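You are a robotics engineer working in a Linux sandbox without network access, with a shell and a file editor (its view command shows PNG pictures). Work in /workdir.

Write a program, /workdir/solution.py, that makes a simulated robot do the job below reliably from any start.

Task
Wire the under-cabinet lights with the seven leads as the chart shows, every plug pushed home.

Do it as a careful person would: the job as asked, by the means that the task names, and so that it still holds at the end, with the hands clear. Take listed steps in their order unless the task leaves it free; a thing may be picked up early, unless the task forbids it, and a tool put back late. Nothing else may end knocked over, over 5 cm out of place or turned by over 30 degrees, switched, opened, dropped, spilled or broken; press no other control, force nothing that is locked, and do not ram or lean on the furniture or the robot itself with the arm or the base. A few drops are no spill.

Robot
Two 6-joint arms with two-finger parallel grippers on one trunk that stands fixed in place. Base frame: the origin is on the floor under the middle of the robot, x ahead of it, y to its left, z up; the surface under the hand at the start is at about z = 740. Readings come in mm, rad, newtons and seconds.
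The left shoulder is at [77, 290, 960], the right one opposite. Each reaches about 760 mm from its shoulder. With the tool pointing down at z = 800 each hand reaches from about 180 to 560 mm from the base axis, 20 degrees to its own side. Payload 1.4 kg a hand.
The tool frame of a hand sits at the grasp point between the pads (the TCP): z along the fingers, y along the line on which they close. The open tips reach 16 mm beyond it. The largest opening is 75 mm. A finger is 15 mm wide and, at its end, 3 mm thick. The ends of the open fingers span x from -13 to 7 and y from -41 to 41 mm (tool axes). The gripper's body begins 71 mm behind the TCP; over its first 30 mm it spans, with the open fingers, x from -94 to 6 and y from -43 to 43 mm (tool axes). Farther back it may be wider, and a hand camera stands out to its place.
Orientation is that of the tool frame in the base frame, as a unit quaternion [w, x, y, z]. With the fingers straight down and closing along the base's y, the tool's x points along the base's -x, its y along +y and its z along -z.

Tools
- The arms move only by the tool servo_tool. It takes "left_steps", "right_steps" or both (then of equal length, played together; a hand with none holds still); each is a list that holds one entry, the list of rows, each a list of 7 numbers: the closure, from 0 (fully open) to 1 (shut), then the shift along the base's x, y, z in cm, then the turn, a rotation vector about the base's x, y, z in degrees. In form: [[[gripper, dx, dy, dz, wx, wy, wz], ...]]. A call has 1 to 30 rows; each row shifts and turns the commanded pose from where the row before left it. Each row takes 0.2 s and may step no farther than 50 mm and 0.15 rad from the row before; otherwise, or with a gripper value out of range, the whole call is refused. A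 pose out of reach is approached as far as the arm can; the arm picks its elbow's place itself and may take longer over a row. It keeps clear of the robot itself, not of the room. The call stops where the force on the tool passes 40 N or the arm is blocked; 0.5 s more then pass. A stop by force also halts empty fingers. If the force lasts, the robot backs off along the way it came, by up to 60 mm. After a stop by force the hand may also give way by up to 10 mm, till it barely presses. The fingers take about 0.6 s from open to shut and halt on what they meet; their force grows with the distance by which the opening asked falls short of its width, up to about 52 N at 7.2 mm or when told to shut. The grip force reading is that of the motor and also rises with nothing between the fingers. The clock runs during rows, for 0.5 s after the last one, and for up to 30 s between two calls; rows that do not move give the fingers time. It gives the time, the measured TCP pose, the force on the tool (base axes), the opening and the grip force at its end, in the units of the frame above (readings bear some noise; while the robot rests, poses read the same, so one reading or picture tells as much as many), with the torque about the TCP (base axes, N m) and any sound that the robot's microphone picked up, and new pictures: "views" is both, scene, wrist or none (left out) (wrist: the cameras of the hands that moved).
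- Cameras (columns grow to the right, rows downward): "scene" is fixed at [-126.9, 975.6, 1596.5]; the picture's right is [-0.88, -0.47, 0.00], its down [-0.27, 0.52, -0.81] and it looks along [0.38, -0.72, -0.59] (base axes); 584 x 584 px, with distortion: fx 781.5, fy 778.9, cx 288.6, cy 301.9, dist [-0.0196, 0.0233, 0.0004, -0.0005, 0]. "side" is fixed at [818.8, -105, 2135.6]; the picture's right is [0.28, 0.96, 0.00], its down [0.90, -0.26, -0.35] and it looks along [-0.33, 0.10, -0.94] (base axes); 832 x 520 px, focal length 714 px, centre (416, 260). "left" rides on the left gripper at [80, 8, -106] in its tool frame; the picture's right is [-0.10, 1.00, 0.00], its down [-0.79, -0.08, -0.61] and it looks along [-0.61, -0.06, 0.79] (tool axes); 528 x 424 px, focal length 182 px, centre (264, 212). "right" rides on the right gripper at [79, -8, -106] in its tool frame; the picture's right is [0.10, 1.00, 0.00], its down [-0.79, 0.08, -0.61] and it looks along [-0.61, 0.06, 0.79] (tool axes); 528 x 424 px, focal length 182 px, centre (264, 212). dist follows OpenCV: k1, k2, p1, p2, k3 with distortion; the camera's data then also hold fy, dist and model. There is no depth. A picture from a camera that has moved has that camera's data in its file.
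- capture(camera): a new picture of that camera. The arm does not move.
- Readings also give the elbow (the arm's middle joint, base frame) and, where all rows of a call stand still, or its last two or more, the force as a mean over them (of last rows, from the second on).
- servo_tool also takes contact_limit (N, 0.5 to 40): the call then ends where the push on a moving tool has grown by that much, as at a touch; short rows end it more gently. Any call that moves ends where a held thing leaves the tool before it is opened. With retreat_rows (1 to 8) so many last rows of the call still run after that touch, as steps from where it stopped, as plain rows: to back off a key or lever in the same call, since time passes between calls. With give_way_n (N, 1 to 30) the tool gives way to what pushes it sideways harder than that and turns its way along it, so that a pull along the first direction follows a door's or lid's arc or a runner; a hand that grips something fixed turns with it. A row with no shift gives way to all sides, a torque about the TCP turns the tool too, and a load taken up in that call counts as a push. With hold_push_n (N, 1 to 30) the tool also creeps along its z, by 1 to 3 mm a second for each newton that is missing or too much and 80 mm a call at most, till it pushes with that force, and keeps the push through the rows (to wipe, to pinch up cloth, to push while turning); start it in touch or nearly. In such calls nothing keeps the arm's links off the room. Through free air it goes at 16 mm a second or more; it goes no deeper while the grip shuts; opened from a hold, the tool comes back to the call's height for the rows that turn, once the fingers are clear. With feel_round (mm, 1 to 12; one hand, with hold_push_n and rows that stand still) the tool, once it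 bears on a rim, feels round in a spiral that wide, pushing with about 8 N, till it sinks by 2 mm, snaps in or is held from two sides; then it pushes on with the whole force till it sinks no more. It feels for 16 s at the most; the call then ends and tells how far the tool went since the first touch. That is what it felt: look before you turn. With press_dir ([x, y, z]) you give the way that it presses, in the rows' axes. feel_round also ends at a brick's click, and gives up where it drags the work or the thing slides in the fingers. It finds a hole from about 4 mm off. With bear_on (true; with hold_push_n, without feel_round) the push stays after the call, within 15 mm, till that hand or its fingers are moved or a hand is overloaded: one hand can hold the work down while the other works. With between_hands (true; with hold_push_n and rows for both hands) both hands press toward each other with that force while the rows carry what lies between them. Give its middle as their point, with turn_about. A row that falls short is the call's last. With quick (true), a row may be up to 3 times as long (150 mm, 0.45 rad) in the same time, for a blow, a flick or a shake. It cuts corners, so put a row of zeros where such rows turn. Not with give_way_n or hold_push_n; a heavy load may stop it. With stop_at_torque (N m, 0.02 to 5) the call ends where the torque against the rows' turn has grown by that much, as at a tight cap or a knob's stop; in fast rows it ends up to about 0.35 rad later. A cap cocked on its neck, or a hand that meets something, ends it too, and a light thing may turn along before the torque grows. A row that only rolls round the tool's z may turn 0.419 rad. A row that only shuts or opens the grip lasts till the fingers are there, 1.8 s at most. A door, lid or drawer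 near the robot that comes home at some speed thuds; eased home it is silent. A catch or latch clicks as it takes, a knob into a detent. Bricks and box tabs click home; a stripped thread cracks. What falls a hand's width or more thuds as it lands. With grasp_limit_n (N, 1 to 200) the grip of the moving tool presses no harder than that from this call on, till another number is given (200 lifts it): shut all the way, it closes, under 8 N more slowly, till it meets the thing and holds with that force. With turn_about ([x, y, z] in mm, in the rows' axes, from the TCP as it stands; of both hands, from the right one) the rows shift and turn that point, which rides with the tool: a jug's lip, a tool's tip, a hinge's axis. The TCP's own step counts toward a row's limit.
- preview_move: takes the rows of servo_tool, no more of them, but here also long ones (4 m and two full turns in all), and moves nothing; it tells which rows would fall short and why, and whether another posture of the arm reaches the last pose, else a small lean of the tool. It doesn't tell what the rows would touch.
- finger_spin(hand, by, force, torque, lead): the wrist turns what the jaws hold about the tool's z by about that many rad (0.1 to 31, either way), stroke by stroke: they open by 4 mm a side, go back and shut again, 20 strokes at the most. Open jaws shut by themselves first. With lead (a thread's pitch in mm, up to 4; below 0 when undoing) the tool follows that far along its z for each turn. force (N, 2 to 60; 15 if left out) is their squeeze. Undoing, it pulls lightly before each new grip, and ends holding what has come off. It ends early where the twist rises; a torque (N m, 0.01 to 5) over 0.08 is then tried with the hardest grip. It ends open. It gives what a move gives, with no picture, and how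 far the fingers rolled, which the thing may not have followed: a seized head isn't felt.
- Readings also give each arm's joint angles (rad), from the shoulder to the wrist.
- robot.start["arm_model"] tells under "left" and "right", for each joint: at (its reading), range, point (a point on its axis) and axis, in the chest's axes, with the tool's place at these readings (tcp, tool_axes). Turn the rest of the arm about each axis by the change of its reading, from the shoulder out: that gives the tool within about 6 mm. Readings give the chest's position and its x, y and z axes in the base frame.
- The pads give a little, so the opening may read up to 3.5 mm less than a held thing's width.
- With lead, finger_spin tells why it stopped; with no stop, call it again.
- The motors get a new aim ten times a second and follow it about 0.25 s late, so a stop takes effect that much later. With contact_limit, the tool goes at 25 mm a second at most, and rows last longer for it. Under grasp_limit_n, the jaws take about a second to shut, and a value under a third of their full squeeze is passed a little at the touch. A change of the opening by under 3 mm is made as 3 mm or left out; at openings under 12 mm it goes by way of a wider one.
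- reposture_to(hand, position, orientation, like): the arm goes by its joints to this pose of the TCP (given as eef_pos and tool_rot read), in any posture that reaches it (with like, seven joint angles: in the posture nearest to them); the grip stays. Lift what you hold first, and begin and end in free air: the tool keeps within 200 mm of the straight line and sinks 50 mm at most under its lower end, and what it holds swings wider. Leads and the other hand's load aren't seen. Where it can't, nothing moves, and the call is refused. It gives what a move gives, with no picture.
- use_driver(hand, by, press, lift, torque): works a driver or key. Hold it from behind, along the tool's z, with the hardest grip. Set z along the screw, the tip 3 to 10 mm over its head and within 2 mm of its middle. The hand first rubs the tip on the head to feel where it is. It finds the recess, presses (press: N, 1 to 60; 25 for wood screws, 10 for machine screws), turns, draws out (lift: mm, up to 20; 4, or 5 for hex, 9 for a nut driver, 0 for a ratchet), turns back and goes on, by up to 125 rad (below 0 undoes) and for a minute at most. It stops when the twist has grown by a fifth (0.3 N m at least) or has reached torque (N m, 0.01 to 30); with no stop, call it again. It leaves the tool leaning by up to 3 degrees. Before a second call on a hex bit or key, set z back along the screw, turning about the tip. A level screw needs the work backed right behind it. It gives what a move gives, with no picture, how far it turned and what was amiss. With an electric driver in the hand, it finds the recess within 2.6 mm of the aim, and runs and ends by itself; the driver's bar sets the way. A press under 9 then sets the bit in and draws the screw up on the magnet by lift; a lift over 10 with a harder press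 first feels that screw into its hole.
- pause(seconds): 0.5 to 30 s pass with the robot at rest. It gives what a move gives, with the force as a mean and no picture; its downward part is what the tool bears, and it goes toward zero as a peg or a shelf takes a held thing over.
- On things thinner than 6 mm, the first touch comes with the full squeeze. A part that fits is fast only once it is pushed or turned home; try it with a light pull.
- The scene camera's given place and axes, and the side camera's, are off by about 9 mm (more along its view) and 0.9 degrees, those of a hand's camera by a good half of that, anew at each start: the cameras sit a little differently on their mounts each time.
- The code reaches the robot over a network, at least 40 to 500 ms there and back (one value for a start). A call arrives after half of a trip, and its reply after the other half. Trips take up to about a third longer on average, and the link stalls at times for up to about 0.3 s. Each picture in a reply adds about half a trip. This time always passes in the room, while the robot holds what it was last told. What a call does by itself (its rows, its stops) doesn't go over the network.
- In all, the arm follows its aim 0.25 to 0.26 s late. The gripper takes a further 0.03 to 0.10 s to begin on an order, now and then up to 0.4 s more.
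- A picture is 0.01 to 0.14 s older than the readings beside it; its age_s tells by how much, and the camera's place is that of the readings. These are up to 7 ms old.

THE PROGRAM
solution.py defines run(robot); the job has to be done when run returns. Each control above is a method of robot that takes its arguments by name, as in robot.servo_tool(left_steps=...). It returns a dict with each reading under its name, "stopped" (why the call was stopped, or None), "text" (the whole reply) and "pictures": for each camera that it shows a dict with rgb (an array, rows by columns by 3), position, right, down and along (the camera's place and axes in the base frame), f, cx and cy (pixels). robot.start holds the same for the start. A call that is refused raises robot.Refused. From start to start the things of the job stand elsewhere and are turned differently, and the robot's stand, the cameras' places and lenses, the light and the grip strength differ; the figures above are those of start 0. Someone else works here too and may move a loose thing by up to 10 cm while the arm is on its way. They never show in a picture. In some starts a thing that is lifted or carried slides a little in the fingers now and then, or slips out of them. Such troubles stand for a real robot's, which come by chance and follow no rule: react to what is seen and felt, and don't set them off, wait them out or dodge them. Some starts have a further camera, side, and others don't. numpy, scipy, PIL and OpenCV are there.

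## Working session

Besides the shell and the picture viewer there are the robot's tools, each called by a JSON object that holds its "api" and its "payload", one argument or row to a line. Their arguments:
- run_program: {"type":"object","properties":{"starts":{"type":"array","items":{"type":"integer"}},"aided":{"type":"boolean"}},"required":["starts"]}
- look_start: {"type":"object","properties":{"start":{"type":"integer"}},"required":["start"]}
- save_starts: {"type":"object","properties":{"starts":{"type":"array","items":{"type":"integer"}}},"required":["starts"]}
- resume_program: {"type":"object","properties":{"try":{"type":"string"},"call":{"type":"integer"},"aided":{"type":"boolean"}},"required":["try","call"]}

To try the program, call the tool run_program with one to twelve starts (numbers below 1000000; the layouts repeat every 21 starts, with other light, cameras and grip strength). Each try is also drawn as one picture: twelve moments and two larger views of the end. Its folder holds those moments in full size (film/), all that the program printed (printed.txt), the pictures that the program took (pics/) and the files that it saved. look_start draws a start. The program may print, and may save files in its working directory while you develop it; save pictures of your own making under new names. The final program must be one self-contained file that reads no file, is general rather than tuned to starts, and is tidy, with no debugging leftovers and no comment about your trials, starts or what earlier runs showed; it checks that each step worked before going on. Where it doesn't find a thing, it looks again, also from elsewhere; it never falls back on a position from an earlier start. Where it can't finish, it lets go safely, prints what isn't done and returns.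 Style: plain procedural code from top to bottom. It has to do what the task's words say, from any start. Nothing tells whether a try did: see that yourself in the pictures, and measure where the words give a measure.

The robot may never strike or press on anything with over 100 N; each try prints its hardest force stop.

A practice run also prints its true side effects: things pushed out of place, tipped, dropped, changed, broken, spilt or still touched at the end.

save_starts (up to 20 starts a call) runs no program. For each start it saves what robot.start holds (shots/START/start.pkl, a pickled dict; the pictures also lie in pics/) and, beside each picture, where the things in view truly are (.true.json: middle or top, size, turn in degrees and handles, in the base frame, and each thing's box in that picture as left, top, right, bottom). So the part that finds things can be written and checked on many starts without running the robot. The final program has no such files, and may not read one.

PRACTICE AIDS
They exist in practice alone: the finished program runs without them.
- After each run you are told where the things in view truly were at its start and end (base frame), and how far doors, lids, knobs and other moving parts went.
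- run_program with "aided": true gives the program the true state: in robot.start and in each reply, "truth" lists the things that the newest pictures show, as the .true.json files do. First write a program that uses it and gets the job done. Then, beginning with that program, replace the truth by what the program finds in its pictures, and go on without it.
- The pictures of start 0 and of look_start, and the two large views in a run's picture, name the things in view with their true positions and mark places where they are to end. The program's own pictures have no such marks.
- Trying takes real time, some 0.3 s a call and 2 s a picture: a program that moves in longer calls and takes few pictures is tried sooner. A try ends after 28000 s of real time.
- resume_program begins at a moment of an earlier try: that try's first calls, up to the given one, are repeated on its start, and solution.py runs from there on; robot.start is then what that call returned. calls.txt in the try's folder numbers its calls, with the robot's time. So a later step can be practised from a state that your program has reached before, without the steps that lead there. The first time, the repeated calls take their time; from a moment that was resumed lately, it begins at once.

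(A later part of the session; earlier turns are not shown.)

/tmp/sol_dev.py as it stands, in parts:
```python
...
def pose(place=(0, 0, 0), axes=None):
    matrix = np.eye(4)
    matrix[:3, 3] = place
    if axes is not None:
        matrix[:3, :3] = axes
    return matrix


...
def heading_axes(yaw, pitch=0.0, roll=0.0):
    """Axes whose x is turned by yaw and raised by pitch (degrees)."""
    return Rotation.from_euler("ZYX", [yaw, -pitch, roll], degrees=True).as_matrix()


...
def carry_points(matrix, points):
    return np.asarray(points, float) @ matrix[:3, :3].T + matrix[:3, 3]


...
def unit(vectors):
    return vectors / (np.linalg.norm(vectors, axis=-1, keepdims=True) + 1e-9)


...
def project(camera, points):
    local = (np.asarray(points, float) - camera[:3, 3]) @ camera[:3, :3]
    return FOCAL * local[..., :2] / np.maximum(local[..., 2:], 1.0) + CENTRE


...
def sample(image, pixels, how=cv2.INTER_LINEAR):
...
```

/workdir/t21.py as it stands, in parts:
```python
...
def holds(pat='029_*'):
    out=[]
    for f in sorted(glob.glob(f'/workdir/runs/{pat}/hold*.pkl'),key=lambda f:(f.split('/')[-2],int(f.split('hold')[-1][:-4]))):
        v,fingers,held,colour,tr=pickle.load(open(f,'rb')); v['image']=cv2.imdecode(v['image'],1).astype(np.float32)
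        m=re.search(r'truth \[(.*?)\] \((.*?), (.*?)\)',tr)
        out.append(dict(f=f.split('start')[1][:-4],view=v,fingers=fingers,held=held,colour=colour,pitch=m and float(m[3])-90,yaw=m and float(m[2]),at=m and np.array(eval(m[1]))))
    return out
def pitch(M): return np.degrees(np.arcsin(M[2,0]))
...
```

```bash
cd /workdir; cat src/b_batten.py
```

```text
# ---------------------------------------------------------------- pictures

def project(camera, points):
    local = (np.asarray(points, float) - camera[:3, 3]) @ camera[:3, :3]
    return FOCAL * local[..., :2] / np.maximum(local[..., 2:], 1.0) + CENTRE


def rays(camera, pixels):
    flat = (np.asarray(pixels, float) - CENTRE) / FOCAL
    return np.concatenate([flat, np.ones_like(flat[..., :1])], -1) @ camera[:3, :3].T


def on_level(camera, pixels, height):
    ray = rays(camera, pixels)
    return camera[:3, 3] + ray * (height - camera[2, 3]) / np.minimum(ray[..., 2:], -1e-3)


def sample(image, pixels, how=cv2.INTER_LINEAR):
    shape = pixels.shape[:-1]
    if pixels.size == 0:
        return np.zeros(shape + image.shape[2:], image.dtype)
    grid = np.asarray(pixels, np.float32).reshape(-1, shape[-1], 2)
    values = cv2.remap(image, grid[..., 0], grid[..., 1], how, borderMode=cv2.BORDER_REPLICATE)
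    return values.reshape(shape + image.shape[2:])


def blur(image, sigma):
    return cv2.GaussianBlur(np.asarray(image, np.float32), (0, 0), sigma)


def peaks(profiles):
    """Place (in samples) and height of the highest peak of each row; no height where it is at an end."""
    index, row = 1 + np.argmax(profiles[:, 1:-1], 1), np.arange(len(profiles))
    before, top, after = profiles[row, index - 1], profiles[row, index], profiles[row, index + 1]
    shift = 0.5 * (before - after) / np.minimum(before - 2 * top + after, -1e-9)
    return index + np.clip(shift, -0.5, 0.5), np.where((top >= before) & (top >= after), top, 0.0)


def pixel_slope(camera, points, normals):
    """How far points move along image normals for each mm that they move in space."""
    local = (points - camera[:3, 3]) @ camera[:3, :3]
    slope = np.c_[normals, -np.sum(normals * local[:, :2], 1) / local[:, 2]] * FOCAL / local[:, 2:]
    return slope @ camera[:3, :3].T


def clear_of_gripper(hand, gap):
    """The pixels that the hand's own gripper doesn't cover."""
    arm = ARM[hand]
    camera = inverse(arm["tips"])
    covered = np.zeros(CORNER[::-1] + 1, np.uint8)
    shapes = [[(x, y, z) for x in (-98, front) for y in (-half, half) for z in (-75, back)]
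              for front, half, back in ((-22, 49, -105), (-6, 34, -85))]
    for side in (1, -1):
        shapes.append([(x, side * (gap / 2 + y), z) for x, y, z in
                       [(0, 0, 0), (-6, 0, 0), (0, 3, 0), (-90, 0, -82), (-10, 0, -82), (0, 21, -60),
                        (-4, 23, -76), (-25, 21, -98), (-90, 17, -82)]])
    for shape in shapes:
        cv2.fillConvexPoly(covered, cv2.convexHull(np.rint(project(camera, shape)).astype(np.int32)), 1)
    covered[330:, 170:360] = 1
    margin = 5 if "fingers" in arm else 21
    covered = cv2.dilate(covered, np.ones((margin, margin), np.uint8))
    covered[:2] = covered[-2:] = covered[:, :2] = covered[:, -2:] = 1
    return 1 - covered


def in_sight(view, pixels):
    return sample(view["clear"], pixels, cv2.INTER_NEAREST) > 0


def measure_fingertips(hand, views):
    """Finds where the fingertips lie before the camera, from pictures with the hand open."""
    arm = ARM[hand]
    grey = np.quantile([view["image"].mean(2) for view in views], 0.7, axis=0).astype(np.float32)
    found = []
    for side in (1, -1):
        guess = project(inverse(arm["tips"]), [0, side * 39, 0])
        across, down = np.meshgrid(np.arange(-30, 30, 0.1), np.arange(-22, 36, 0.1))
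        patch = sample(grey, guess + np.stack([across, down], -1))
        dark = patch < (np.quantile(patch[-100:], 0.2) + np.median(patch[:120])) / 2
        _, labels, stats, _ = cv2.connectedComponentsWithStats(dark.astype(np.uint8))
        finger = labels == 1 + np.argmax(stats[1:, cv2.CC_STAT_AREA])
        row = np.argmax(finger.sum(1) >= 28)
        found.append(guess + [np.mean(across[row + 15][finger[row + 15]]), down[row, 0]])
    ray = unit(rays(np.eye(4), found))
    apart = arm["tips"][:3, 1] * (views[0]["gap"] + FINGER_END)
    depth = np.linalg.lstsq(np.c_[ray[0], -ray[1]], apart, rcond=None)[0]
    middle = depth @ ray / 2
    if np.linalg.norm(middle - arm["tips"][:3, 3]) > 22:
        return False
    arm["tips"] = pose(middle, arm["tips"][:3, :3])
    arm["fingers"] = found
    return True


# ---------------------------------------------------------------- the batten

def batten_edges():
    """Points on the batten's clear edges: place, run, outward way, step in colour, whether only an outline."""
    edges = []

    def line(first, last, count, outward, inside, outside, outline=False):
        first, last = np.array(first, float), np.array(last, float)
        for part in (np.arange(count) + 0.5) / count:
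            edges.append((first + (last - first) * part, unit(last - first), outward,
                          unit(np.subtract(TINT[outside], TINT[inside])), outline))

    for y, half, kind in UNITS:
        if kind in ("light", "switch"):
            line((0, y - half + 5, 23.5), (0, y + half - 5, 23.5), 4, (0, 0, -1), kind, "batten")
            x, radius, z = (52.9, 26.4, 63.1) if kind == "light" else (53.2, 19.6, 63.8)
            for angle in np.radians(np.arange(0, 360, 30) if kind == "light" else np.arange(-90, 91, 30)):
                outward = np.array([np.cos(angle), np.sin(angle), 0])
                middle, run = np.array([x, y, z]) + radius * outward, np.cross([0, 0, 1], outward)
                line(middle - run, middle + run, 1, outward, *(("lens", "steel") if kind == "light" else ("steel", kind)))
        else:
            wide = 38.1 if kind == "driver" else 72.8
            for x, way in ((34.9, -1), (75.9, 1)):
                line((x, y - wide + 3, 61.4), (x, y + wide - 3, 61.4), 8, (way, 0, 0), "label", kind)
            for way in (1, -1):
                line((38, y + way * wide, 61.4), (73, y + way * wide, 61.4), 3, (0, way, 0), "label", kind)
        for way in (1, -1) if kind != "driver" else ():
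            line((6, y + way * half, 61), (60, y + way * half, 61), 4, (0, way, 0), kind, "batten", True)
            line((0, y + way * half, 26.5), (0, y + way * half, 53), 3, (0, way, 0), kind, "batten", True)
    line((2.7, -528, 0), (2.7, 419, 0), 60, (0, 0, -1), "batten", "table")
    for y, way in ((419.0, 1), (-528.7, -1)):
        line((2.7, y, 3), (2.7, y, 23), 3, (0, way, 0), "batten", "table", True)
    return [np.array(column) for column in zip(*edges)]


EDGES = batten_edges()
SOCKET_PLACES = np.array([(0.0, y, SOCKET_Z) for y in SOCKETS.values()])
TAKEN = {}


def behind_units(eye, points):
    low = np.array([(1.5, y - half + 1.5, 23.5) for y, half, _ in UNITS])
    high = np.array([(92, y + half - 1.5, 59.5) for y, half, _ in UNITS])
    way = (eye - points + 1e-6)[:, None]
    first, last = (low - points[:, None]) / way, (high - points[:, None]) / way
    return (np.maximum(np.minimum(first, last).max(2), 0) < np.maximum(first, last).min(2)).any(1)


def find_socket(view, camera, name, reach):
    """The pixel at the middle of an empty socket, looked for within reach (mm); None if it doesn't show."""
    place = np.array([0, SOCKETS[name], SOCKET_Z])
    steps = np.arange(-22, 23) * 0.5
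    across, up = np.meshgrid(steps, steps, indexing="ij")
    pixels = project(camera, place + np.stack([0 * up, across, up], -1))
    if not in_sight(view, pixels[12:33:10, 12:33:10]).all():
        return None
    patch = sample(view["image"], pixels, cv2.INTER_CUBIC)
    grey, size, least = patch.mean(2), 4.0, 4.0
    if name == "driver DC":
        radius = np.hypot(across, up)[10:35, 10:35]
        ring = np.exp(-((radius - 3.7) / 1.0) ** 2) - 0.45 * np.exp(-((radius - 3.7) / 2.2) ** 2)
        ring -= ring.mean()
        response, least = cv2.filter2D(grey, -1, ring / np.abs(ring).sum()), 0.6
    else:
        if name == "touch switch":
            grey, size = patch[..., 2] - 0.5 * patch[..., 0], 3.0
        elif name == "hub SWITCH":
            size, least = 2.6, 2.5
        response = blur(grey, 1.6 * size) - blur(grey, size)
    i, j = np.unravel_index(np.argmax(np.where(np.hypot(across, up) <= reach, response, -1e9)), response.shape)
    if response[i, j] < max(least, response[i - 1:i + 2, j - 1:j + 2].max()):
        return None
    shift = peaks(np.array([response[i - 1:i + 2, j], response[i, j - 1:j + 2]]))[0] - 1
    return project(camera, place + [0, steps[i] + 0.5 * shift[0], steps[j] + 0.5 * shift[1]])


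def match_batten(view, camera, reach, with_sockets):
    """Model points, image normals, where along these the picture has them, and their weights."""
    points, run, outward, colour, outline = EDGES
    eye = camera[:3, 3]
    pixels = project(camera, points)
    normals = unit((project(camera, points + run) - pixels) @ [[0, 1], [-1, 0]])
    out = np.sum((project(camera, points + outward) - pixels) * normals, 1)
    normals *= np.sign(out)[:, None]
    keep = in_sight(view, pixels) & (np.abs(out) > 0.12) & ((points - eye) @ camera[:3, 2] > 40)
    keep &= ~(outline & (np.sum((eye - points) * outward, 1) > -5)) & ~behind_units(eye, points)
    points, pixels, normals, colour = points[keep], pixels[keep], normals[keep], colour[keep]
    steps = np.arange(-reach - 1, reach + 1.01, 0.5)
    grid = pixels[:, None, None] + steps[:, None] * normals[:, None, None] \
        + np.array([-1.3, 0, 1.3])[:, None, None] * (normals @ [[0, 1], [-1, 0]])[:, None, None]
    profiles = np.einsum("nasc,nc->ns", sample(view["image"], grid, cv2.INTER_CUBIC), colour) / 3
    index, height = peaks(profiles[:, 2:] - profiles[:, :-2])
    found = np.sum(normals * pixels, 1) + steps[1] + 0.5 * index
    rows = [np.c_[points, normals, found, np.ones(len(found))][height > 7]]
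    for name, place in zip(SOCKETS, SOCKET_PLACES) if with_sockets else ():
        distance = np.linalg.norm(eye - place)
        if name not in TAKEN and distance < 330 and -eye[0] > 0.45 * distance:
            pixel = find_socket(view, camera, name, np.clip(reach * distance / FOCAL, 2.5, 5))
            if pixel is not None:
                rows.append([[*place, 1, 0, pixel[0], 5.0], [*place, 0, 1, pixel[1], 5.0]])
    rows = np.vstack(rows)
    return rows[:, :3], rows[:, 3:5], rows[:, 5], rows[:, 6], int(keep.sum())


def track_batten(view, guess, spread, reaches, camera=None):
    """The camera pose that best fits the batten's picture and the guess; how firmly, and how much of it matched."""
    camera = guess if camera is None else camera
    trust = np.linalg.inv(spread)
    for reach in reaches:
        points, normals, found, weights, tried = match_batten(view, camera, reach, reach <= 3)
        for scale in (0.7 * reach, 0.4 * reach, 0.25 * reach):
            miss = found - np.sum(project(camera, points) * normals, 1)
            slope = pixel_slope(camera, points, normals)
            slope = np.c_[-slope, np.cross(slope, points - camera[:3, 3])]
            weight = weights / (1 + (miss / scale) ** 2) ** 2 / max(0.4, 0.5 * scale) ** 2
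            firmness = slope.T * weight @ slope
            camera = nudged(camera, np.linalg.solve(firmness + trust, slope.T * weight @ miss + trust @ offset(guess, camera)))
    return camera, firmness, int(np.sum(np.abs(miss) < 0.6)), tried


def new_view(hand, picture):
    arm = ARM[hand]
    return {"hand": hand, "image": blur(picture["rgb"], 0.6), "gap": arm["gap"], "state": arm["state"],
            "clear": clear_of_gripper(hand, arm["gap"]), "camera": true_camera(hand, arm["state"])[0]}


def note_sighting(view, camera, firmness):
    arm = ARM[view["hand"]]
    arm["sightings"].append((view["state"], camera, np.linalg.inv(firmness + np.diag([1e-4] * 3 + [10.0] * 3))))
    calibrate(view["hand"])


def place_view(view):
    """Sets a picture's camera pose by the batten in it, and learns from that. Where the batten isn't just where
    it should be, it is looked for farther round, and then has to match well."""
    arm = ARM[view["hand"]]
    guess, slope = true_camera(view["hand"], view["state"])
    spread = slope @ arm["doubt"] @ slope.T + UNMODELLED
    wide = (9, 6, 4, 3, 2, 2)
    camera, firmness, matched, tried = track_batten(view, guess, spread, wide if len(arm["sightings"]) < 5 else (3, 2, 2))
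    if matched < 0.6 * tried:
        again = track_batten(view, guess, 9 * spread, wide)
        camera, firmness, matched, tried = again if again[2] > 0.7 * again[3] else (camera, firmness, matched, tried)
    view["matched"] = (matched, tried)
    view["doubtful"] = tried > 60 and matched < 0.4 * tried
    if matched >= max(25, (0.75 if len(arm["sightings"]) < 5 else 0.5) * tried):
        note_sighting(view, camera, firmness)
        rest = inverse(true_camera(view["hand"], view["state"])[0]) @ camera
        arm["rest"] = (camera, offset(rest, np.eye(4)))
    view["camera"] = camera_at(view["hand"], view["state"])


def first_sighting(view):
    """Finds the batten with nothing known of its place, starting from the blue touch switch."""
    arm = ARM[view["hand"]]
    image = view["image"]
    blue = (image[..., 2] > 1.35 * image[..., 0] + 8) & (image[..., 2] > 1.15 * image[..., 1])
    blue = cv2.morphologyEx(blue.astype(np.uint8), cv2.MORPH_CLOSE, np.ones((5, 5), np.uint8))
    _, _, stats, middles = cv2.connectedComponentsWithStats(cv2.erode(blue, np.ones((5, 5), np.uint8)))
    guess, slope = true_camera(view["hand"], view["state"])
    spread = slope @ arm["doubt"] @ slope.T + UNMODELLED
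    chance, best = np.random.default_rng(0), (None, None, 0, 0)
    for blob in 1 + np.argsort(-stats[1:, cv2.CC_STAT_AREA])[:3]:
        for _ in range(25):
            start = nudged(guess, np.r_[0, 0, 0, chance.normal(0, 0.035, 3)])
            start[:2, 3] += [30, UNITS[4][0]] - on_level(start, middles[blob], 52)[:2] + chance.normal(0, 9, 2)
            best = max(best, track_batten(view, guess, spread, (12, 9, 6, 4, 3, 2), start), key=lambda fit: fit[2])
        if best[2] >= max(70, 0.8 * best[3]):
            note_sighting(view, *best[:2])
            return
```

```bash
cd /workdir; cat trace_.py; cat stub.py build.py lg.sh fn.sh ed.py; cat t21.py t22.py; ls runs
```

```text
"""dev harness: wraps functions of the built module, logs to log.txt, saves scenes and states"""
from dev import *
import functools, traceback
LOG=None; ROB=None; N=[0]; OPT={'limit':99,'base':0}
def log(*a):
    global LOG
    if LOG is None: LOG=open('log.txt','w')
    print(f"[{ROB.n+OPT['base']} {ROB.t:.0f}s]",*a,file=LOG,flush=True)
def r1(x): return np.round(np.asarray(x,float),1).tolist()
def wrapf(name,after=None,before=None):
    f=getattr(S,name)
    def g(*a,**k):
        if before: before(*a,**k)
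        r=f(*a,**k)
        if after: after(r,*a,**k)
        return r
    setattr(S,name,g)
def draw_scene(scene,path,views=None):
    vol=scene['volume']; top=(vol*(1-LEVELS/150)[:,None,None,None]).max(0); im=np.clip(top@np.array([[255,255,255],[255,90,0],[0,0,255.]]),0,255)*.7
    im=cv2.resize(im.astype(np.uint8),None,fx=2,fy=2); px=lambda p:np.rint(cells_of(p)*2+.5).astype(np.int32)
    for k,l in enumerate(scene['leads']):
        col=(90,90,90) if all(p['socket'] for p in l['plugs']) else [(0,255,0),(0,255,255),(255,0,255),(255,255,0),(0,128,255)][k%5]
        if l['path'] is not None: cv2.polylines(im,[px(l['path'])],False,col,1)
        for p in l['plugs']: cv2.circle(im,tuple(px(p['pose'][:3,3]).tolist()),4,col,-1)
    for p in scene['plugs']: cv2.line(im,*map(tuple,px(carry_points(p['pose'],[(0,0,0),(22,0,0)])).tolist()),(0,0,255),2)
    cv2.imwrite(path,im[::-1,::-1][:,40:-40])
def pl(p): return f"{p['socket']}" if p['socket'] else f"({p['pose'][0,3]:.0f},{p['pose'][1,3]:.0f},{p['pose'][2,3]:.0f} {yaw_of(p['pose'][:3,0]):.0f}d s{p['score']:.2f} t{p['tail']:.2f})"
class Stop(Exception): pass
class Rob(Rec):
    t=0
    def __getattr__(s,k):
        f=getattr(s.r,k)
        def g(**a):
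            r=f(**a); s.n+=1; s.last=r; s.t=r.get('t',s.t)
            ex=[l for l in r['text'].split('\n') if not l.startswith(('left','right','chest','t:','stops so','stopped','taken')) and l]
            if r.get('stopped') or ex: log('  !',r.get('stopped') or '',*ex)
            return r
        return g
def truth_near(place):
    if 'truth' not in ROB.last: return ''
    off=(ARM['left']['errors'][:2]+ARM['right']['errors'][:2])/2; off=OPT.get('off',off)
    T=[(np.array(t['centre'])+np.r_[off,-740],t['yaw']+90,t['tilt']) for t in ROB.last['truth'] if 'plug' in t['name']]
    if not T: return ''
    t=min(T,key=lambda t:np.linalg.norm(t[0]-place)); return f'truth {r1(t[0])} {t[1:]}' if np.linalg.norm(t[0]-place)<40 else ''
def desc(M): return f"{r1(M[:3,3])} ypr {r1(Rotation.from_matrix(M[:3,:3]).as_euler('ZYX',degrees=True)*[1,-1,1])}"
def inhand(held): return f"{r1(held[:3,3])} ang {np.degrees(np.arctan2(held[2,0],-held[0,0])):.1f}"
def install(robot):
    global ROB; ROB=Rob(robot); ROB.last=robot.start
    def b_survey(robot,turn):
        pickle.dump((ARM,dict(TAKEN),list(S.FAILED_GRIPS),OPT.get('leads',())),open(f"state{ROB.n+OPT['base']}.pkl",'wb'))
        if N[0]>=OPT['limit']: raise Stop
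    def a_scene(scene,views,earlier):
        N[0]+=1; OPT['leads']=scene['leads']; draw_scene(scene,f'scene{N[0]:02}.png')
        pickle.dump(([{k:(cv2.imencode('.png',np.rint(x).astype(np.uint8))[1] if k=='image' else x) for k,x in v.items() if k in('hand','image','gap','camera')} for v in views[:14]],dict(TAKEN),earlier,{h:{k:x for k,x in ARM[h].items() if k!='sightings'} for h in HANDS}),open(f'scene{N[0]:02}.pkl','wb'))
        log(f'SCENE {N[0]}',''.join(c[:3]+'? ' for c in COLOURS if not scene['complete'][c]),' | '.join(f"{l['colour'][:3]} {pl(l['plugs'][0])}-{pl(l['plugs'][1])} c{l['cost']:.0f} m{min(l['margin'],999):.0f}" for l in scene['leads'] if sum(bool(p['socket']) for p in l['plugs'])==1 or l['cost']>60 or l['margin']<25))
    wrapf('survey',before=b_survey); wrapf('read_scene',a_scene)
    def b_work(robot,job): OPT['job']=f"JOB {job['plug']['colour']} {pl(job['plug'])} -> {job['socket'] or 'ASIDE'} b{job['burden']:.1f}"+' lift'*bool(job.get('lift'))
    wrapf('work_on',lambda r,*a:None if r else log('  noway',OPT['job'][4:]),b_work)
    wrapf('take_up',before=lambda *a:log(OPT['job']))
    wrapf('lay_down',before=lambda robot,hand,place:log('  lay',desc(place)))
    wrapf('landing_for',lambda r,*a:log('  landing',r[1] and desc(r[0])))
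    wrapf('lift_out',lambda r,*a:None if r else log('  LIFT FAILED'))
    wrapf('draw_out',lambda r,robot,scene,plug:log('JOB draw_out',pl(plug),r))
    wrapf('close_at',lambda r,robot,hand,target:log('    closed',hand,desc(tips(hand)),'gap',ARM[hand]['gap']))
    wrapf('grip_farther_back',lambda r,*a:log('  REGRIP'))
    wrapf('stays_in',lambda r,*a:None if r else log('  LOOSE'))
    wrapf('still_seated',lambda r,v,socket:None if r else log('  LOST',socket))
    wrapf('place_view',lambda r,v:log('  poor view',v['hand'],v['matched']) if v['matched'][0]<.55*v['matched'][1] else None)
    def a_play(r,robot,paths,*a,**k):
        if r['stopped'] is True: log('  OUT OF REACH',[l for l in r['text'].split('\n') if 'out of reach' in l][0][55:])
        if not r['arrived'] and not r['stopped'] and k.get('pace')!=45: log('  lagging',[r1(offset(ARM[h]['aim'],ARM[h]['tool'])[:3]) for h in paths])
    wrapf('play',a_play)
    def a_held(r,view,fingers,held,colour):
        tr=truth_near((fingers@r)[:3,3]); log('    hold',inhand(held),'->',inhand(r),desc(fingers@r),tr)
        pickle.dump(({k:(cv2.imencode('.png',np.rint(x).astype(np.uint8))[1] if k=='image' else x) for k,x in view.items() if k in('hand','image','gap','camera','clear')},fingers,held,colour,tr),open(f"hold{ROB.n+OPT['base']}.pkl",'wb'))
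    wrapf('fit_held_plug',a_held)
    wrapf('check_hold',lambda r,*a:None if r else log('  BAD HOLD'))
    def a_fit(r,views,guess,spread,colour,*a):
        if spread is S.ON_TABLE: log('    fit share %.2f'%r[1],'moved',r1(offset(r[0],guess)*[1,1,1,57,57,57]),desc(r[0]),truth_near(r[0][:3,3]))
    wrapf('fit_plug',a_fit)
    wrapf('take_up',lambda r,robot,hand,plug,grip:log('  take',hand,{k:round(float(v),1) for k,v in grip.items()},'gap',ARM[hand]['gap'],inhand(ARM[hand]['held']) if r else 'FAILED'))
    def b_start(robot,hand,colour,socket,aside): OPT['pin']=(colour,socket)
    def pin(hand):
        colour,socket=OPT['pin']; M=tips(hand)@ARM[hand]['held']; return f"pin {r1(carry_points(M,[PIN_END[colour],0,0])-[0,SOCKETS[socket],SOCKET_Z])} ypr {r1(Rotation.from_matrix(M[:3,:3]).as_euler('ZYX',degrees=True)*[1,-1,1])} F {r1(ARM[hand]['force'])} gap {ARM[hand]['gap']}"
    def b_press(robot,hand,target,forces):
        if max(forces)==11.5: log('    touch',pin(hand))
    wrapf('press',lambda r,robot,hand,target,forces:log('    press',max(forces),min(forces),pin(hand)))
    wrapf('settle',lambda r,robot,hand,target,within,tries=2:log('    settled %.1f'%r,r1(offset(tips(hand),target)[:3])) if within<1.3 else None)
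    wrapf('creep',lambda r,robot,hand,targets,**k:log('    crept',pin(hand),'' if r else 'HELD BACK'))

    wrapf('start_pin',lambda r,*a:None if r else log('  MISSED'),b_start)
    wrapf('plug_in',lambda r,robot,hand,colour,socket:log('  plug_in',socket,'ok' if r else 'FAILED'))
    return ROB
def go(robot,limit=99,state=None):
    OPT['limit']=limit; rob=install(robot); t=time.time()
    try:
        if state:
            OPT['base']=int(state.split('state')[-1][:-4]); a,tk,nd,leads=pickle.load(open(state,'rb')); ARM.update(a); TAKEN.update(tk); S.FAILED_GRIPS.extend(nd); S.wire_up(rob,leads)
        else: S.run(rob)
    except Stop: pass
    except Exception: log(traceback.format_exc()); print(traceback.format_exc()[-600:])
    print('taken',len(TAKEN),'scenes',N[0],'real %.0f'%(time.time()-t))
import sys; sys.path.insert(0,'/workdir')
import trace_ as T
def run(robot): T.go(robot,limit=32)
import glob,sys
def text(upto='z'): return ''.join(open(f).read() for f in sorted(glob.glob('/workdir/src/*.py')) if f.split('/')[-1][0]<=upto)
def module(upto='z'):
    import types; m=types.ModuleType('sol'); src=text(upto); open('/tmp/sol_dev.py','w').write(src); exec(compile(src,'/tmp/sol_dev.py','exec'),m.__dict__); return m
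#!/bin/bash
# compact job-level log
grep -v '   hold \|fit share\|press\|settled\|crept\|heard: snap$\|SCENE\|blocked\|closed\|lagging\|!  taken' runs/$1/log.txt | sed -e "s/{'tilt': \([0-9]*\).0, 'flip': \([0-9]*\).0, 'shift': \([-0-9]*\).0, 'height': \([0-9.]*\), 'gap': \([0-9]*\).0, 'room': \([-0-9.]*\), 'worth': [-0-9.]*}/t\1 f\2 s\3 h\4 g\5 r\6/" -e 's/; the commanded pose.*//' -e 's/ s[0-9.]* t[0-9.]*)/)/' -e 's/ [0-9]*s\]/]/' -e 's/ \[[-0-9., ]*\] ang.*//' -e 's/t35 f0 s-5 h3.0 g27 r4.0//' -e 's/ gap 13.[0-9]//' -e 's/, 7.0\] ypr \[\([-0-9]*\).*/ \1d]/' -e 's/plug_in .* ok/OK/' -e 's/take \(.\)[a-z]*/\1/' -e 's/ b[0-9][0-9.]*//' -e 's/landing/land/' | cut -c1-${2:-110} | tr '\n' ' ' | sed -e 's/\[[0-9]*\]   */; /g' -e 's/\[\([0-9]*\)\] JOB/\n\1/g' -e 's/  */ /g'; echo
f () 
{ 
    awk -v a=$2 -v b=$3 '{n=substr($1,2)+0; if(n>=a&&n<=b)print}' runs/$1/log.txt | sed -e 's/; the commanded pose is now the measured one//' -e 's/(the readings.*measured one//' -e 's/ [0-9]*s\]/]/' -e 's/stopped in row/r/' -e 's/ gap 13.[0-9]//' | cut -c1-${4:-130}
}
def sub(path,old,new):
    path='/workdir/'+path; s=open(path).read(); assert s.count(old)==1,(path,old[:60],s.count(old)); open(path,'w').write(s.replace(old,new))
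def between(path,first,last,new):
    path='/workdir/'+path; s=open(path).read(); a=s.index(first); b=len(s) if last is None else s.index(last,a); open(path,'w').write(s[:a]+new+s[b:])
A,B,C,D,E,F=('src/'+n for n in ('a_core.py','b_batten.py','c_motion.py','d_leads.py','e_handling.py','f_plan.py'))
from sc import *
import glob,re
def holds(pat='029_*'):
    out=[]
    for f in sorted(glob.glob(f'/workdir/runs/{pat}/hold*.pkl'),key=lambda f:(f.split('/')[-2],int(f.split('hold')[-1][:-4]))):
        v,fingers,held,colour,tr=pickle.load(open(f,'rb')); v['image']=cv2.imdecode(v['image'],1).astype(np.float32)
        m=re.search(r'truth \[(.*?)\] \((.*?), (.*?)\)',tr)
        out.append(dict(f=f.split('start')[1][:-4],view=v,fingers=fingers,held=held,colour=colour,pitch=m and float(m[3])-90,yaw=m and float(m[2]),at=m and np.array(eval(m[1]))))
    return out
def pitch(M): return np.degrees(np.arcsin(M[2,0]))
if __name__=='__main__':
    H=[h for h in holds() if h['pitch'] is not None]; print(len(H)); ims=[]
    for h in H:
        r=S.fit_held_plug(h['view'],h['fingers'],h['held'],h['colour']); h['r']=r
    for c in COLOURS: print(c,' '.join(f"{pitch(h['fingers']@h['held'])-h['pitch']:.0f}>{pitch(h['fingers']@h['r'])-h['pitch']:.0f}" for h in H if h['colour']==c))
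    H.sort(key=lambda h:-abs(pitch(h['fingers']@h['r'])-h['pitch']))
    for h in H[:7]+H[-5:]:
        im=cv2.resize(h['view']['image'][165:255,222:292,::-1].astype(np.uint8),None,fx=4.4,fy=4.4,interpolation=cv2.INTER_CUBIC)
        pts,_=plug_outline(h['view']['camera'],h['fingers']@h['r'],h['colour'])
        for p in project(h['view']['camera'],pts): cv2.circle(im,tuple(np.rint((p-[222,165]+.5)*4.4-.5).astype(int).tolist()),1,(0,0,255),-1)
        cv2.putText(im,f"{h['f']} {pitch(h['fingers']@h['r'])-h['pitch']:.0f}",(3,15),0,.55,(0,0,255),1); ims.append(im)
    cv2.imwrite('v/a.png',np.vstack([np.hstack(ims[:6]),np.hstack(ims[6:])]))
from t21 import *
def edges(view,plug):
    cam=view['camera']; out=[]; prof=[]
    for x,off in ((-10,(-1.0,0,1.7)),(10,(0.6,0,1.9))):
        pts=carry_points(plug,np.array([(x,y,5) for y in (-4,-3,-2,2,3,4)])+off); px=project(cam,pts)
        n=unit((px[-1]-px[0])@[[0,1],[-1,0]]); n*=np.sign(n[1])
        steps=np.arange(-10,10.01,.5); c=sample(view['image'],px[:,None]+steps[:,None]*n,cv2.INTER_CUBIC).mean(0)
        g=np.log(c[2:]+10)-np.log(c[:-2]+10); prof.append(g)
    return prof
H=holds(); rows=[]
for h in H:
    p=edges(h['view'],h['fingers']@h['held']); h['p']=p
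    a=-p[0].mean(1); b=np.linalg.norm(p[1],axis=1)/1.73; w=np.abs(np.arange(39)-19)<=8
    ia,ha=peaks((a*w)[None]); ib,hb=peaks((p[1].mean(1)*w)[None])
    h['m']=((ia[0]-19)/2,(ib[0]-19)/2,ha[0],hb[0])
for c in COLOURS:
    G=[h for h in H if h['colour']==c and h['pitch'] is not None and abs(pitch(h['fingers']@h['held'])-h['pitch'])<1.6] or [h for h in H if h['colour']==c]
    M=np.array([h['m'] for h in G]); print(c,len(G),'median',np.median(M,0),'mad',1.48*np.median(np.abs(M-np.median(M,0)),0),'len',np.median(M[:,1]-M[:,0]),np.std(M[:,1]-M[:,0]),'min h',M[:,2:].min(0))
    print('  ',' '.join(f"{h['f'][:2]}:{h['m'][0]:.1f},{h['m'][1]:.1f}" for h in G))
print([(h['f'],round(pitch(h['fingers']@h['held'])-h['pitch']),r1(h['m'][1]-h['m'][0])) for h in H if h['pitch'] is not None and abs(pitch(h['fingers']@h['held'])-h['pitch'])>=1.6])
002_start0
003_start11
003_start3
003_start7
004_start11
005_start11
006_start11
007_start11
008_start11
009_start11
010_start0
010_start1
010_start10
010_start2
010_start4
010_start5
010_start6
010_start8
011_start11
011_start5
012_start5
013_start0
013_start11
013_start3
013_start5
014_start11
015_start11
016_start11
017_start11
018_start11
019_start11
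020_start11
021_start11
021_start5
022_start11
023_start21
023_start22
023_start23
023_start25
024_start22
025_start22
026_start22
027_start22
028_start22
029_start27
029_start28
029_start29
029_start30
029_start31
029_start38
029_start43
029_start46
```

```bash
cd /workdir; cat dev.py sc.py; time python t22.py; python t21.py
```

```text
import sys,pickle,time; sys.path.insert(0,'/workdir')
import numpy as np, cv2, build
np.set_printoptions(suppress=True,linewidth=200,precision=2)
S=build.module(); globals().update({k:v for k,v in S.__dict__.items() if k[0]!='_'})
class Rec:
    def __init__(s,robot): s.r=robot; s.start=robot.start; s.Refused=robot.Refused; s.log=[('start',{},robot.start)]; s.n=0
    def __getattr__(s,k):
        f=getattr(s.r,k)
        def g(**a):
            r=f(**a); s.n+=1; s.log.append((k,a,r)); s.last=r; return r
        return g
def boot(robot):
    set_up_arms(robot.start); V={h:[] for h in HANDS}
    for k,(x,y,z,yaw,tilt) in enumerate([(380,130,900,0,10),(330,300,900,0,-5),(400,400,860,15,25),(400,200,850,-20,35),(330,330,930,-30,0)]):
        r=play(robot,{h:[hand_pose([x,SIDE[h]*y,z],SIDE[h]*yaw,tilt)] for h in HANDS},rest=1,pictures=True)
        for h in HANDS:
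            v=view_from(robot,h,r); V[h].append(v)
            if not ARM[h]['sightings']: first_sighting(v)
            else: place_view(v)
    for h in HANDS: print(h,[v['matched'] for v in V[h]],measure_fingertips(h,V[h]),ARM[h]['errors'][:3])
    return V
def snap(robot): pickle.dump((ARM,dict(TAKEN)),open(f'state{robot.n}.pkl','wb')); print('snap',robot.n)
def restore(robot,path):
    a,t=pickle.load(open(path,'rb')); ARM.update(a); TAKEN.update(t)
def tplugs(r,b):
    return [(t['name'],np.array(t['centre'])-[*b,740],t['yaw']+90,t['tilt']) for t in r['truth'] if 'plug' in t['name']]
def say(robot,h,tag=''):
    r=robot.last; print(robot.n,tag,'t',r.get('t'),'tips',tips(h)[:3,3],'aim-tool',offset(ARM[h]['aim'],ARM[h]['tool'])[:3],'F',r[h+'_contact_force'],'gap',r[h+'_finger_gap'],r[h+'_grip_force'],r['stopped'],{k:v for k,v in r.items() if not any(s in k for s in('left','right','chest','pictures','text','truth','stopped')) and k!='t'})
"""offline helpers for saved scenes"""
from trace_ import *
def load_scene(path):
    V,tk,earlier,A=pickle.load(open(path,'rb')); ARM.update(A); TAKEN.clear(); TAKEN.update(tk)
    for v in V:
        v['image']=cv2.imdecode(v['image'],1).astype(np.float32); v['clear']=clear_of_gripper(v['hand'],v['gap'])
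    return V,earlier
def brief(scene):
    return ''.join(c[:3]+'? ' for c in COLOURS if not scene['complete'][c])+' | '.join(f"{l['colour'][:3]} {pl(l['plugs'][0])}-{pl(l['plugs'][1])} c{l['cost']:.0f} m{min(l['margin'],999):.0f}" for l in scene['leads'])
white 47 median [-0.59 -0.44  0.27  0.15] mad [0.56 0.64 0.06 0.11] len 0.08721600472927094 0.8876532040300323 min h [0.15 0.03]
   27:-0.9,-0.3 27:-0.6,0.1 27:-0.4,-0.0 27:-2.2,0.7 27:-0.6,-1.1 27:-1.0,-1.4 27:-0.6,-1.1 27:-0.6,-1.2 29:-0.0,0.4 29:-0.0,0.0 29:-2.1,-1.5 29:-1.3,-0.7 29:-0.4,-1.5 29:-0.4,-0.2 29:-1.1,-1.0 29:-0.3,-0.3 30:-1.2,-1.1 30:-1.1,-1.1 30:-0.9,-1.3 30:-0.5,-2.6 30:-0.8,-0.4 30:-0.9,-0.8 30:-1.0,-0.4 30:-0.5,-0.4 30:0.1,-0.4 30:-1.2,-1.2 38:-0.2,-0.5 38:-0.3,-0.1 38:-0.1,-0.1 38:0.1,-0.0 38:0.3,3.8 38:-1.9,-0.7 43:-0.4,-0.6 43:-0.6,-0.1 43:-0.4,-0.7 43:-0.9,-1.0 43:-1.2,-0.9 43:-1.2,-0.7 43:-0.8,-0.4 43:0.0,2.0 43:0.5,-0.4 43:-0.3,-0.6 46:-0.6,-0.4 46:-0.5,0.1 46:-1.0,0.1 46:-0.0,-0.2 46:-1.0,-1.1
blue 12 median [-0.07  0.22  0.39  0.38] mad [0.81 0.34 0.09 0.09] len 0.3601093543693423 0.4345361138978453 min h [0.1  0.21]
   27:-0.7,0.0 27:-0.5,0.1 29:-1.3,-0.4 29:-0.9,-0.5 30:0.5,0.2 30:2.8,2.0 38:0.5,0.5 38:0.7,0.8 43:-0.3,0.2 43:0.4,0.5 46:-0.5,0.1 46:0.2,0.4
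black 12 median [-0.28  0.05  0.33  0.34] mad [1.62 1.34 0.07 0.18] len 0.2041505037341267 1.1593790117254374 min h [0.14 0.07]
   29:-1.6,-0.9 29:3.8,2.2 29:3.8,2.2 29:3.8,1.9 30:-1.0,-0.8 30:0.1,0.3 38:-0.5,0.1 38:-0.1,2.2 38:0.9,-0.0 38:-2.6,-2.2 43:-0.5,-0.4 43:-1.2,-0.7
[('27/hold182', 5, -2.1), ('27/hold377', -5, 2.2), ('27/hold385', -7, 3.5), ('27/hold434', -7, 1.4), ('29/hold381', 4, -1.8), ('29/hold389', 8, -2.2), ('30/hold511', -3, 1.7), ('30/hold519', -4, 1.8), ('30/hold585', -5, 2.3), ('30/hold593', -5, 2.7), ('30/hold633', -4, 2.1), ('30/hold700', -7, 3.6), ('38/hold211', -4, 1.4), ('38/hold219', -10, 4.4), ('38/hold255', -3, 1.4), ('38/hold413', -3, 1.6), ('38/hold437', -8, 2.4), ('43/hold42', -9, -1.4), ('43/hold133', -8, 3.6), ('43/hold142', -9, 4.2), ('43/hold497', -4, 1.7), ('46/hold157', -2, 1.0)]
81
white -0>-4 -1>-0 5>3 0>-1 0>-3 1>-1 0>-7 -5>-8 -7>-7 1>-8 -7>-2 1>-8 -1>-5 -1>-6 -0>-1 -1>-1 0>0 1>-2 1>-1 4>7 8>26 1>-4 -1>-2 -1>-6 0>-3 0>-2 -1>-5 -3>-3 -4>-5 -0>-7 -1>-5 -5>-5 -5>-5 -0>-4 -4>-4 1>-0 -0>-8 -7>-7 0>-4 -1>-5 -4>-7 -10>-1 -0>-3 -3>-4 -0>-2 0>-5 -1>-3 -3>-2 -8>-8 0>-5 -9>-9 -0>-8 -0>-9 -8>-9 -9>-10 1>-6 -0>-1 0>-0 -0>0 -0>-3 1>-1 0>-3 -4>-5 0>-8 -2>-1 0>-4 -1>-2 -1>-1 0>-8
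blue 0>1 -0>-0 -1>-1 0>-1 -1>-2 1>-5 0>-0 -0>-0 -0>-0 1>-0 0>0 -1>-1
black 
real	0m1.030s
user	0m1.033s
sys	0m0.157s
```

View /workdir/v/a.png

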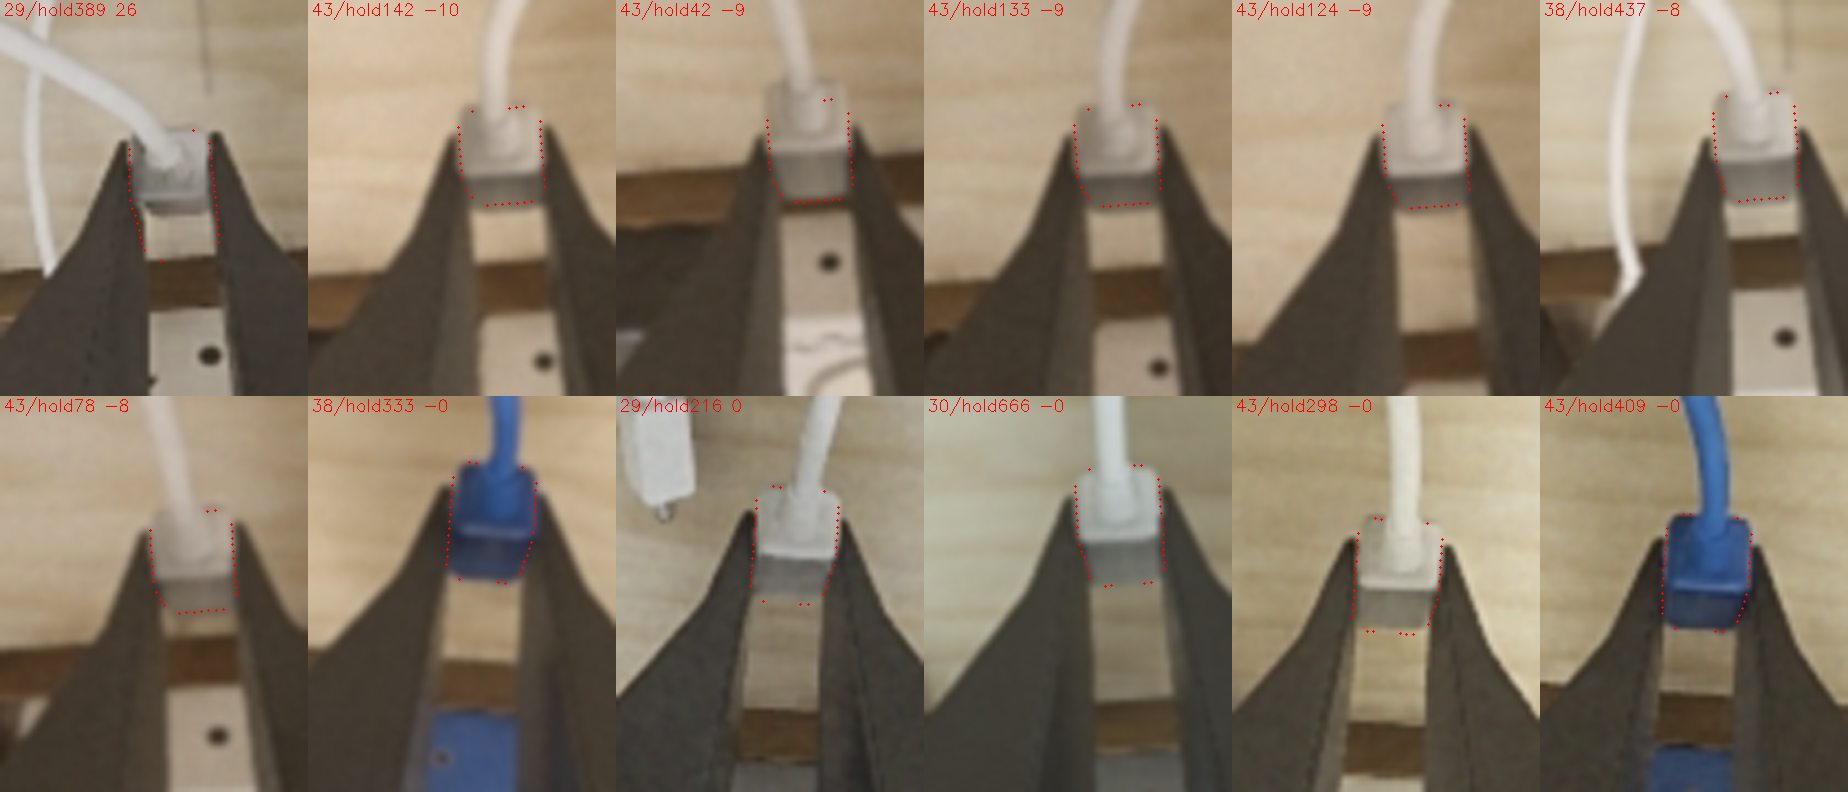

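```bash
cd /workdir; cat > t23.py <<'EOF'
from t21 import *
TOP_EDGES = np.array([[(x, y, z) for y in (-4, -3, -2, 2, 3, 4)] for x, z in ((-11.0, 6.4), (10.6, 6.7))])
def fit(view, fingers, held):
    camera, plug = view["camera"], fingers @ held
    pixels = project(camera, carry_points(plug, TOP_EDGES))
    down = unit((pixels[0, -1] - pixels[0, 0]) @ [[0, 1], [-1, 0]]); down *= np.sign(down[1])
    steps = np.arange(-15, 15.01, 0.25)
    logs = np.log(np.maximum(sample(view["image"], pixels[..., None, :] + steps[:, None] * down, cv2.INTER_CUBIC).mean(1), 0) + 10)
    rear, front = logs[:, 4:] - logs[:, :-4]
    rear, front = -rear.mean(1), np.linalg.norm(front, axis=1) / 1.73
    best = []
    for lift in np.arange(-4, 4.01, 0.2):
        for pitch_ in np.arange(-24, 24.1, 0.5):
            m = pose([0, 0, lift], heading_axes(0, pitch_))
            at = project(camera, carry_points(plug @ m, TOP_EDGES.mean(1))) - project(camera, carry_points(plug, TOP_EDGES.mean(1)))
            a, b = at @ down
            L = (pixels[1].mean(0) - pixels[0].mean(0)) @ down + b - a
            if L < 2.5: continue
            ea, eb = np.interp(a, steps[2:-2], rear), np.interp(b, steps[2:-2], front)
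            best.append((np.log(max(ea, 0) + 0.04) + np.log(eb + 0.04) - 0.25 * np.log(1 + (lift / 0.8) ** 2) - 0.25 * np.log(1 + (pitch_ / 2.5) ** 2), lift, pitch_, ea, eb))
    return max(best)
if __name__=='__main__':
    H=holds()
    for h in H:
        h['b']=fit(h['view'],h['fingers'],h['held']); h['r']=h['held']@pose([0,0,h['b'][1]],heading_axes(0,h['b'][2]))
    for c in COLOURS: print(c,' '.join((f"{pitch(h['fingers']@h['held'])-h['pitch']:.0f}>{pitch(h['fingers']@h['r'])-h['pitch']:.0f}" if h['pitch'] is not None else f"?{h['b'][2]:.0f}")+f"/{h['b'][1]:.1f}" for h in H if h['colour']==c))
    H.sort(key=lambda h:-(abs(pitch(h['fingers']@h['r'])-h['pitch']) if h['pitch'] is not None else abs(h['b'][2]))-2*abs(h['b'][1])); ims=[]
    for h in H[:12]:
        im=cv2.resize(h['view']['image'][165:255,222:292,::-1].astype(np.uint8),None,fx=4,fy=4,interpolation=cv2.INTER_CUBIC)
        if h['colour']=='black': im=(255*(im/255)**.55).astype(np.uint8)
        for M,col in ((h['held'],(0,255,0)),(h['r'],(0,0,255))):
            for p in project(h['view']['camera'],carry_points(h['fingers']@M,TOP_EDGES[:,[0,-1]].reshape(-1,3))): cv2.circle(im,tuple(np.rint((p-[222,165]+.5)*4-.5).astype(int).tolist()),2,col,-1)
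        cv2.putText(im,f"{h['f']} {pitch(h['fingers']@h['r'])-(h['pitch'] or 99):.0f}",(3,15),0,.55,(0,0,255),1); ims.append(im)
    cv2.imwrite('v/a.png',np.vstack([np.hstack(ims[:6]),np.hstack(ims[6:])]))
EOF
time python t23.py
```

```text
white ?0/0.0 ?0/-0.2 ?4/0.2 ?17/2.2 ?-0/-0.4 -0>0/-0.2 -1>-0/0.0 5>5/-0.2 0>0/0.0 0>17/2.4 1>-0/-0.4 0>-1/-0.6 -5>-1/0.2 -7>-0/0.4 1>0/-0.4 -7>1/0.4 1>0/-0.4 ?0/0.0 ?8/0.0 ?8/0.0 ?-0/0.6 ?2/0.0 ?-0/-0.6 ?-1/0.0 ?8/0.2 ?8/0.0 -1>-0/0.4 -1>-1/0.2 ?0/-0.2 ?0/-0.8 -0>0/-1.2 -1>-0/-0.6 0>-1/-0.4 1>1/0.0 1>1/-0.6 4>10/2.8 8>24/2.6 1>1/0.0 -1>-1/-0.6 -1>-1/-0.4 0>-0/-0.4 0>0/0.0 ?-0/-0.6 ?8/0.0 ?8/0.2 ?-0/-0.6 ?6/-0.2 ?6/0.4 ?0/-0.2 ?4/0.0 ?6/0.4 ?0/-0.4 ?1/0.8 ?5/0.0 ?-0/0.0 ?6/0.0 ?8/0.2 ?0/-0.4 ?-2/-0.6 -1>-1/-0.2 -3>-1/0.2 -4>-2/0.2 -0>-0/-0.4 -1>-1/-0.2 -5>-1/0.2 -5>-1/0.2 -0>-0/0.0 -4>-0/0.2 1>0/0.2 -0>-0/-0.6 -7>-1/0.2 ?0/-0.4 ?-1/-0.2 ?8/0.2 0>-0/0.0 -1>-1/0.0 ?-1/-0.6 ?7/0.0 ?-0/-1.0 -4>-3/-0.2 -10>-2/0.2 -0>-0/0.2 -3>-2/-0.2 -0>-1/0.2 0>0/0.4 -1>1/-0.6 -3>-1/-0.2 -8>16/1.8 0>-0/-0.2 -9>-12/3.0 -0>-0/0.0 -0>-1/-0.2 -8>-2/0.0 -9>-1/0.0 1>1/-0.4 ?0/0.0 ?0/0.0 -0>-0/-0.6 0>1/-0.4 -0>0/-0.2 -0>0/0.4 1>-1/0.2 0>-0/0.0 -4>-2/0.4 ?0/0.0 ?0/-0.4 ?8/0.0 ?9/0.0 ?-1/-0.4 0>0/-0.2 -2>-0/0.2 0>1/0.2 -1>0/-0.2 -1>-1/0.2 0>-0/-0.6
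blue 0>1/0.0 -0>0/0.0 -1>-0/-0.4 0>1/-0.2 -1>-1/0.4 1>-0/2.0 0>-0/0.4 -0>-0/0.8 -0>0/0.2 1>1/0.6 0>1/0.2 -1>-1/0.4
black ?1/-0.6 ?2/-0.6 ?4/-0.2 ?3/-0.4 ?0/-0.4 ?0/0.4 ?1/0.2 ?4/1.0 ?-2/0.4 ?0/-1.8 ?0/0.0 ?0/-0.4
real	0m30.137s
user	0m30.075s
sys	0m0.086s
```

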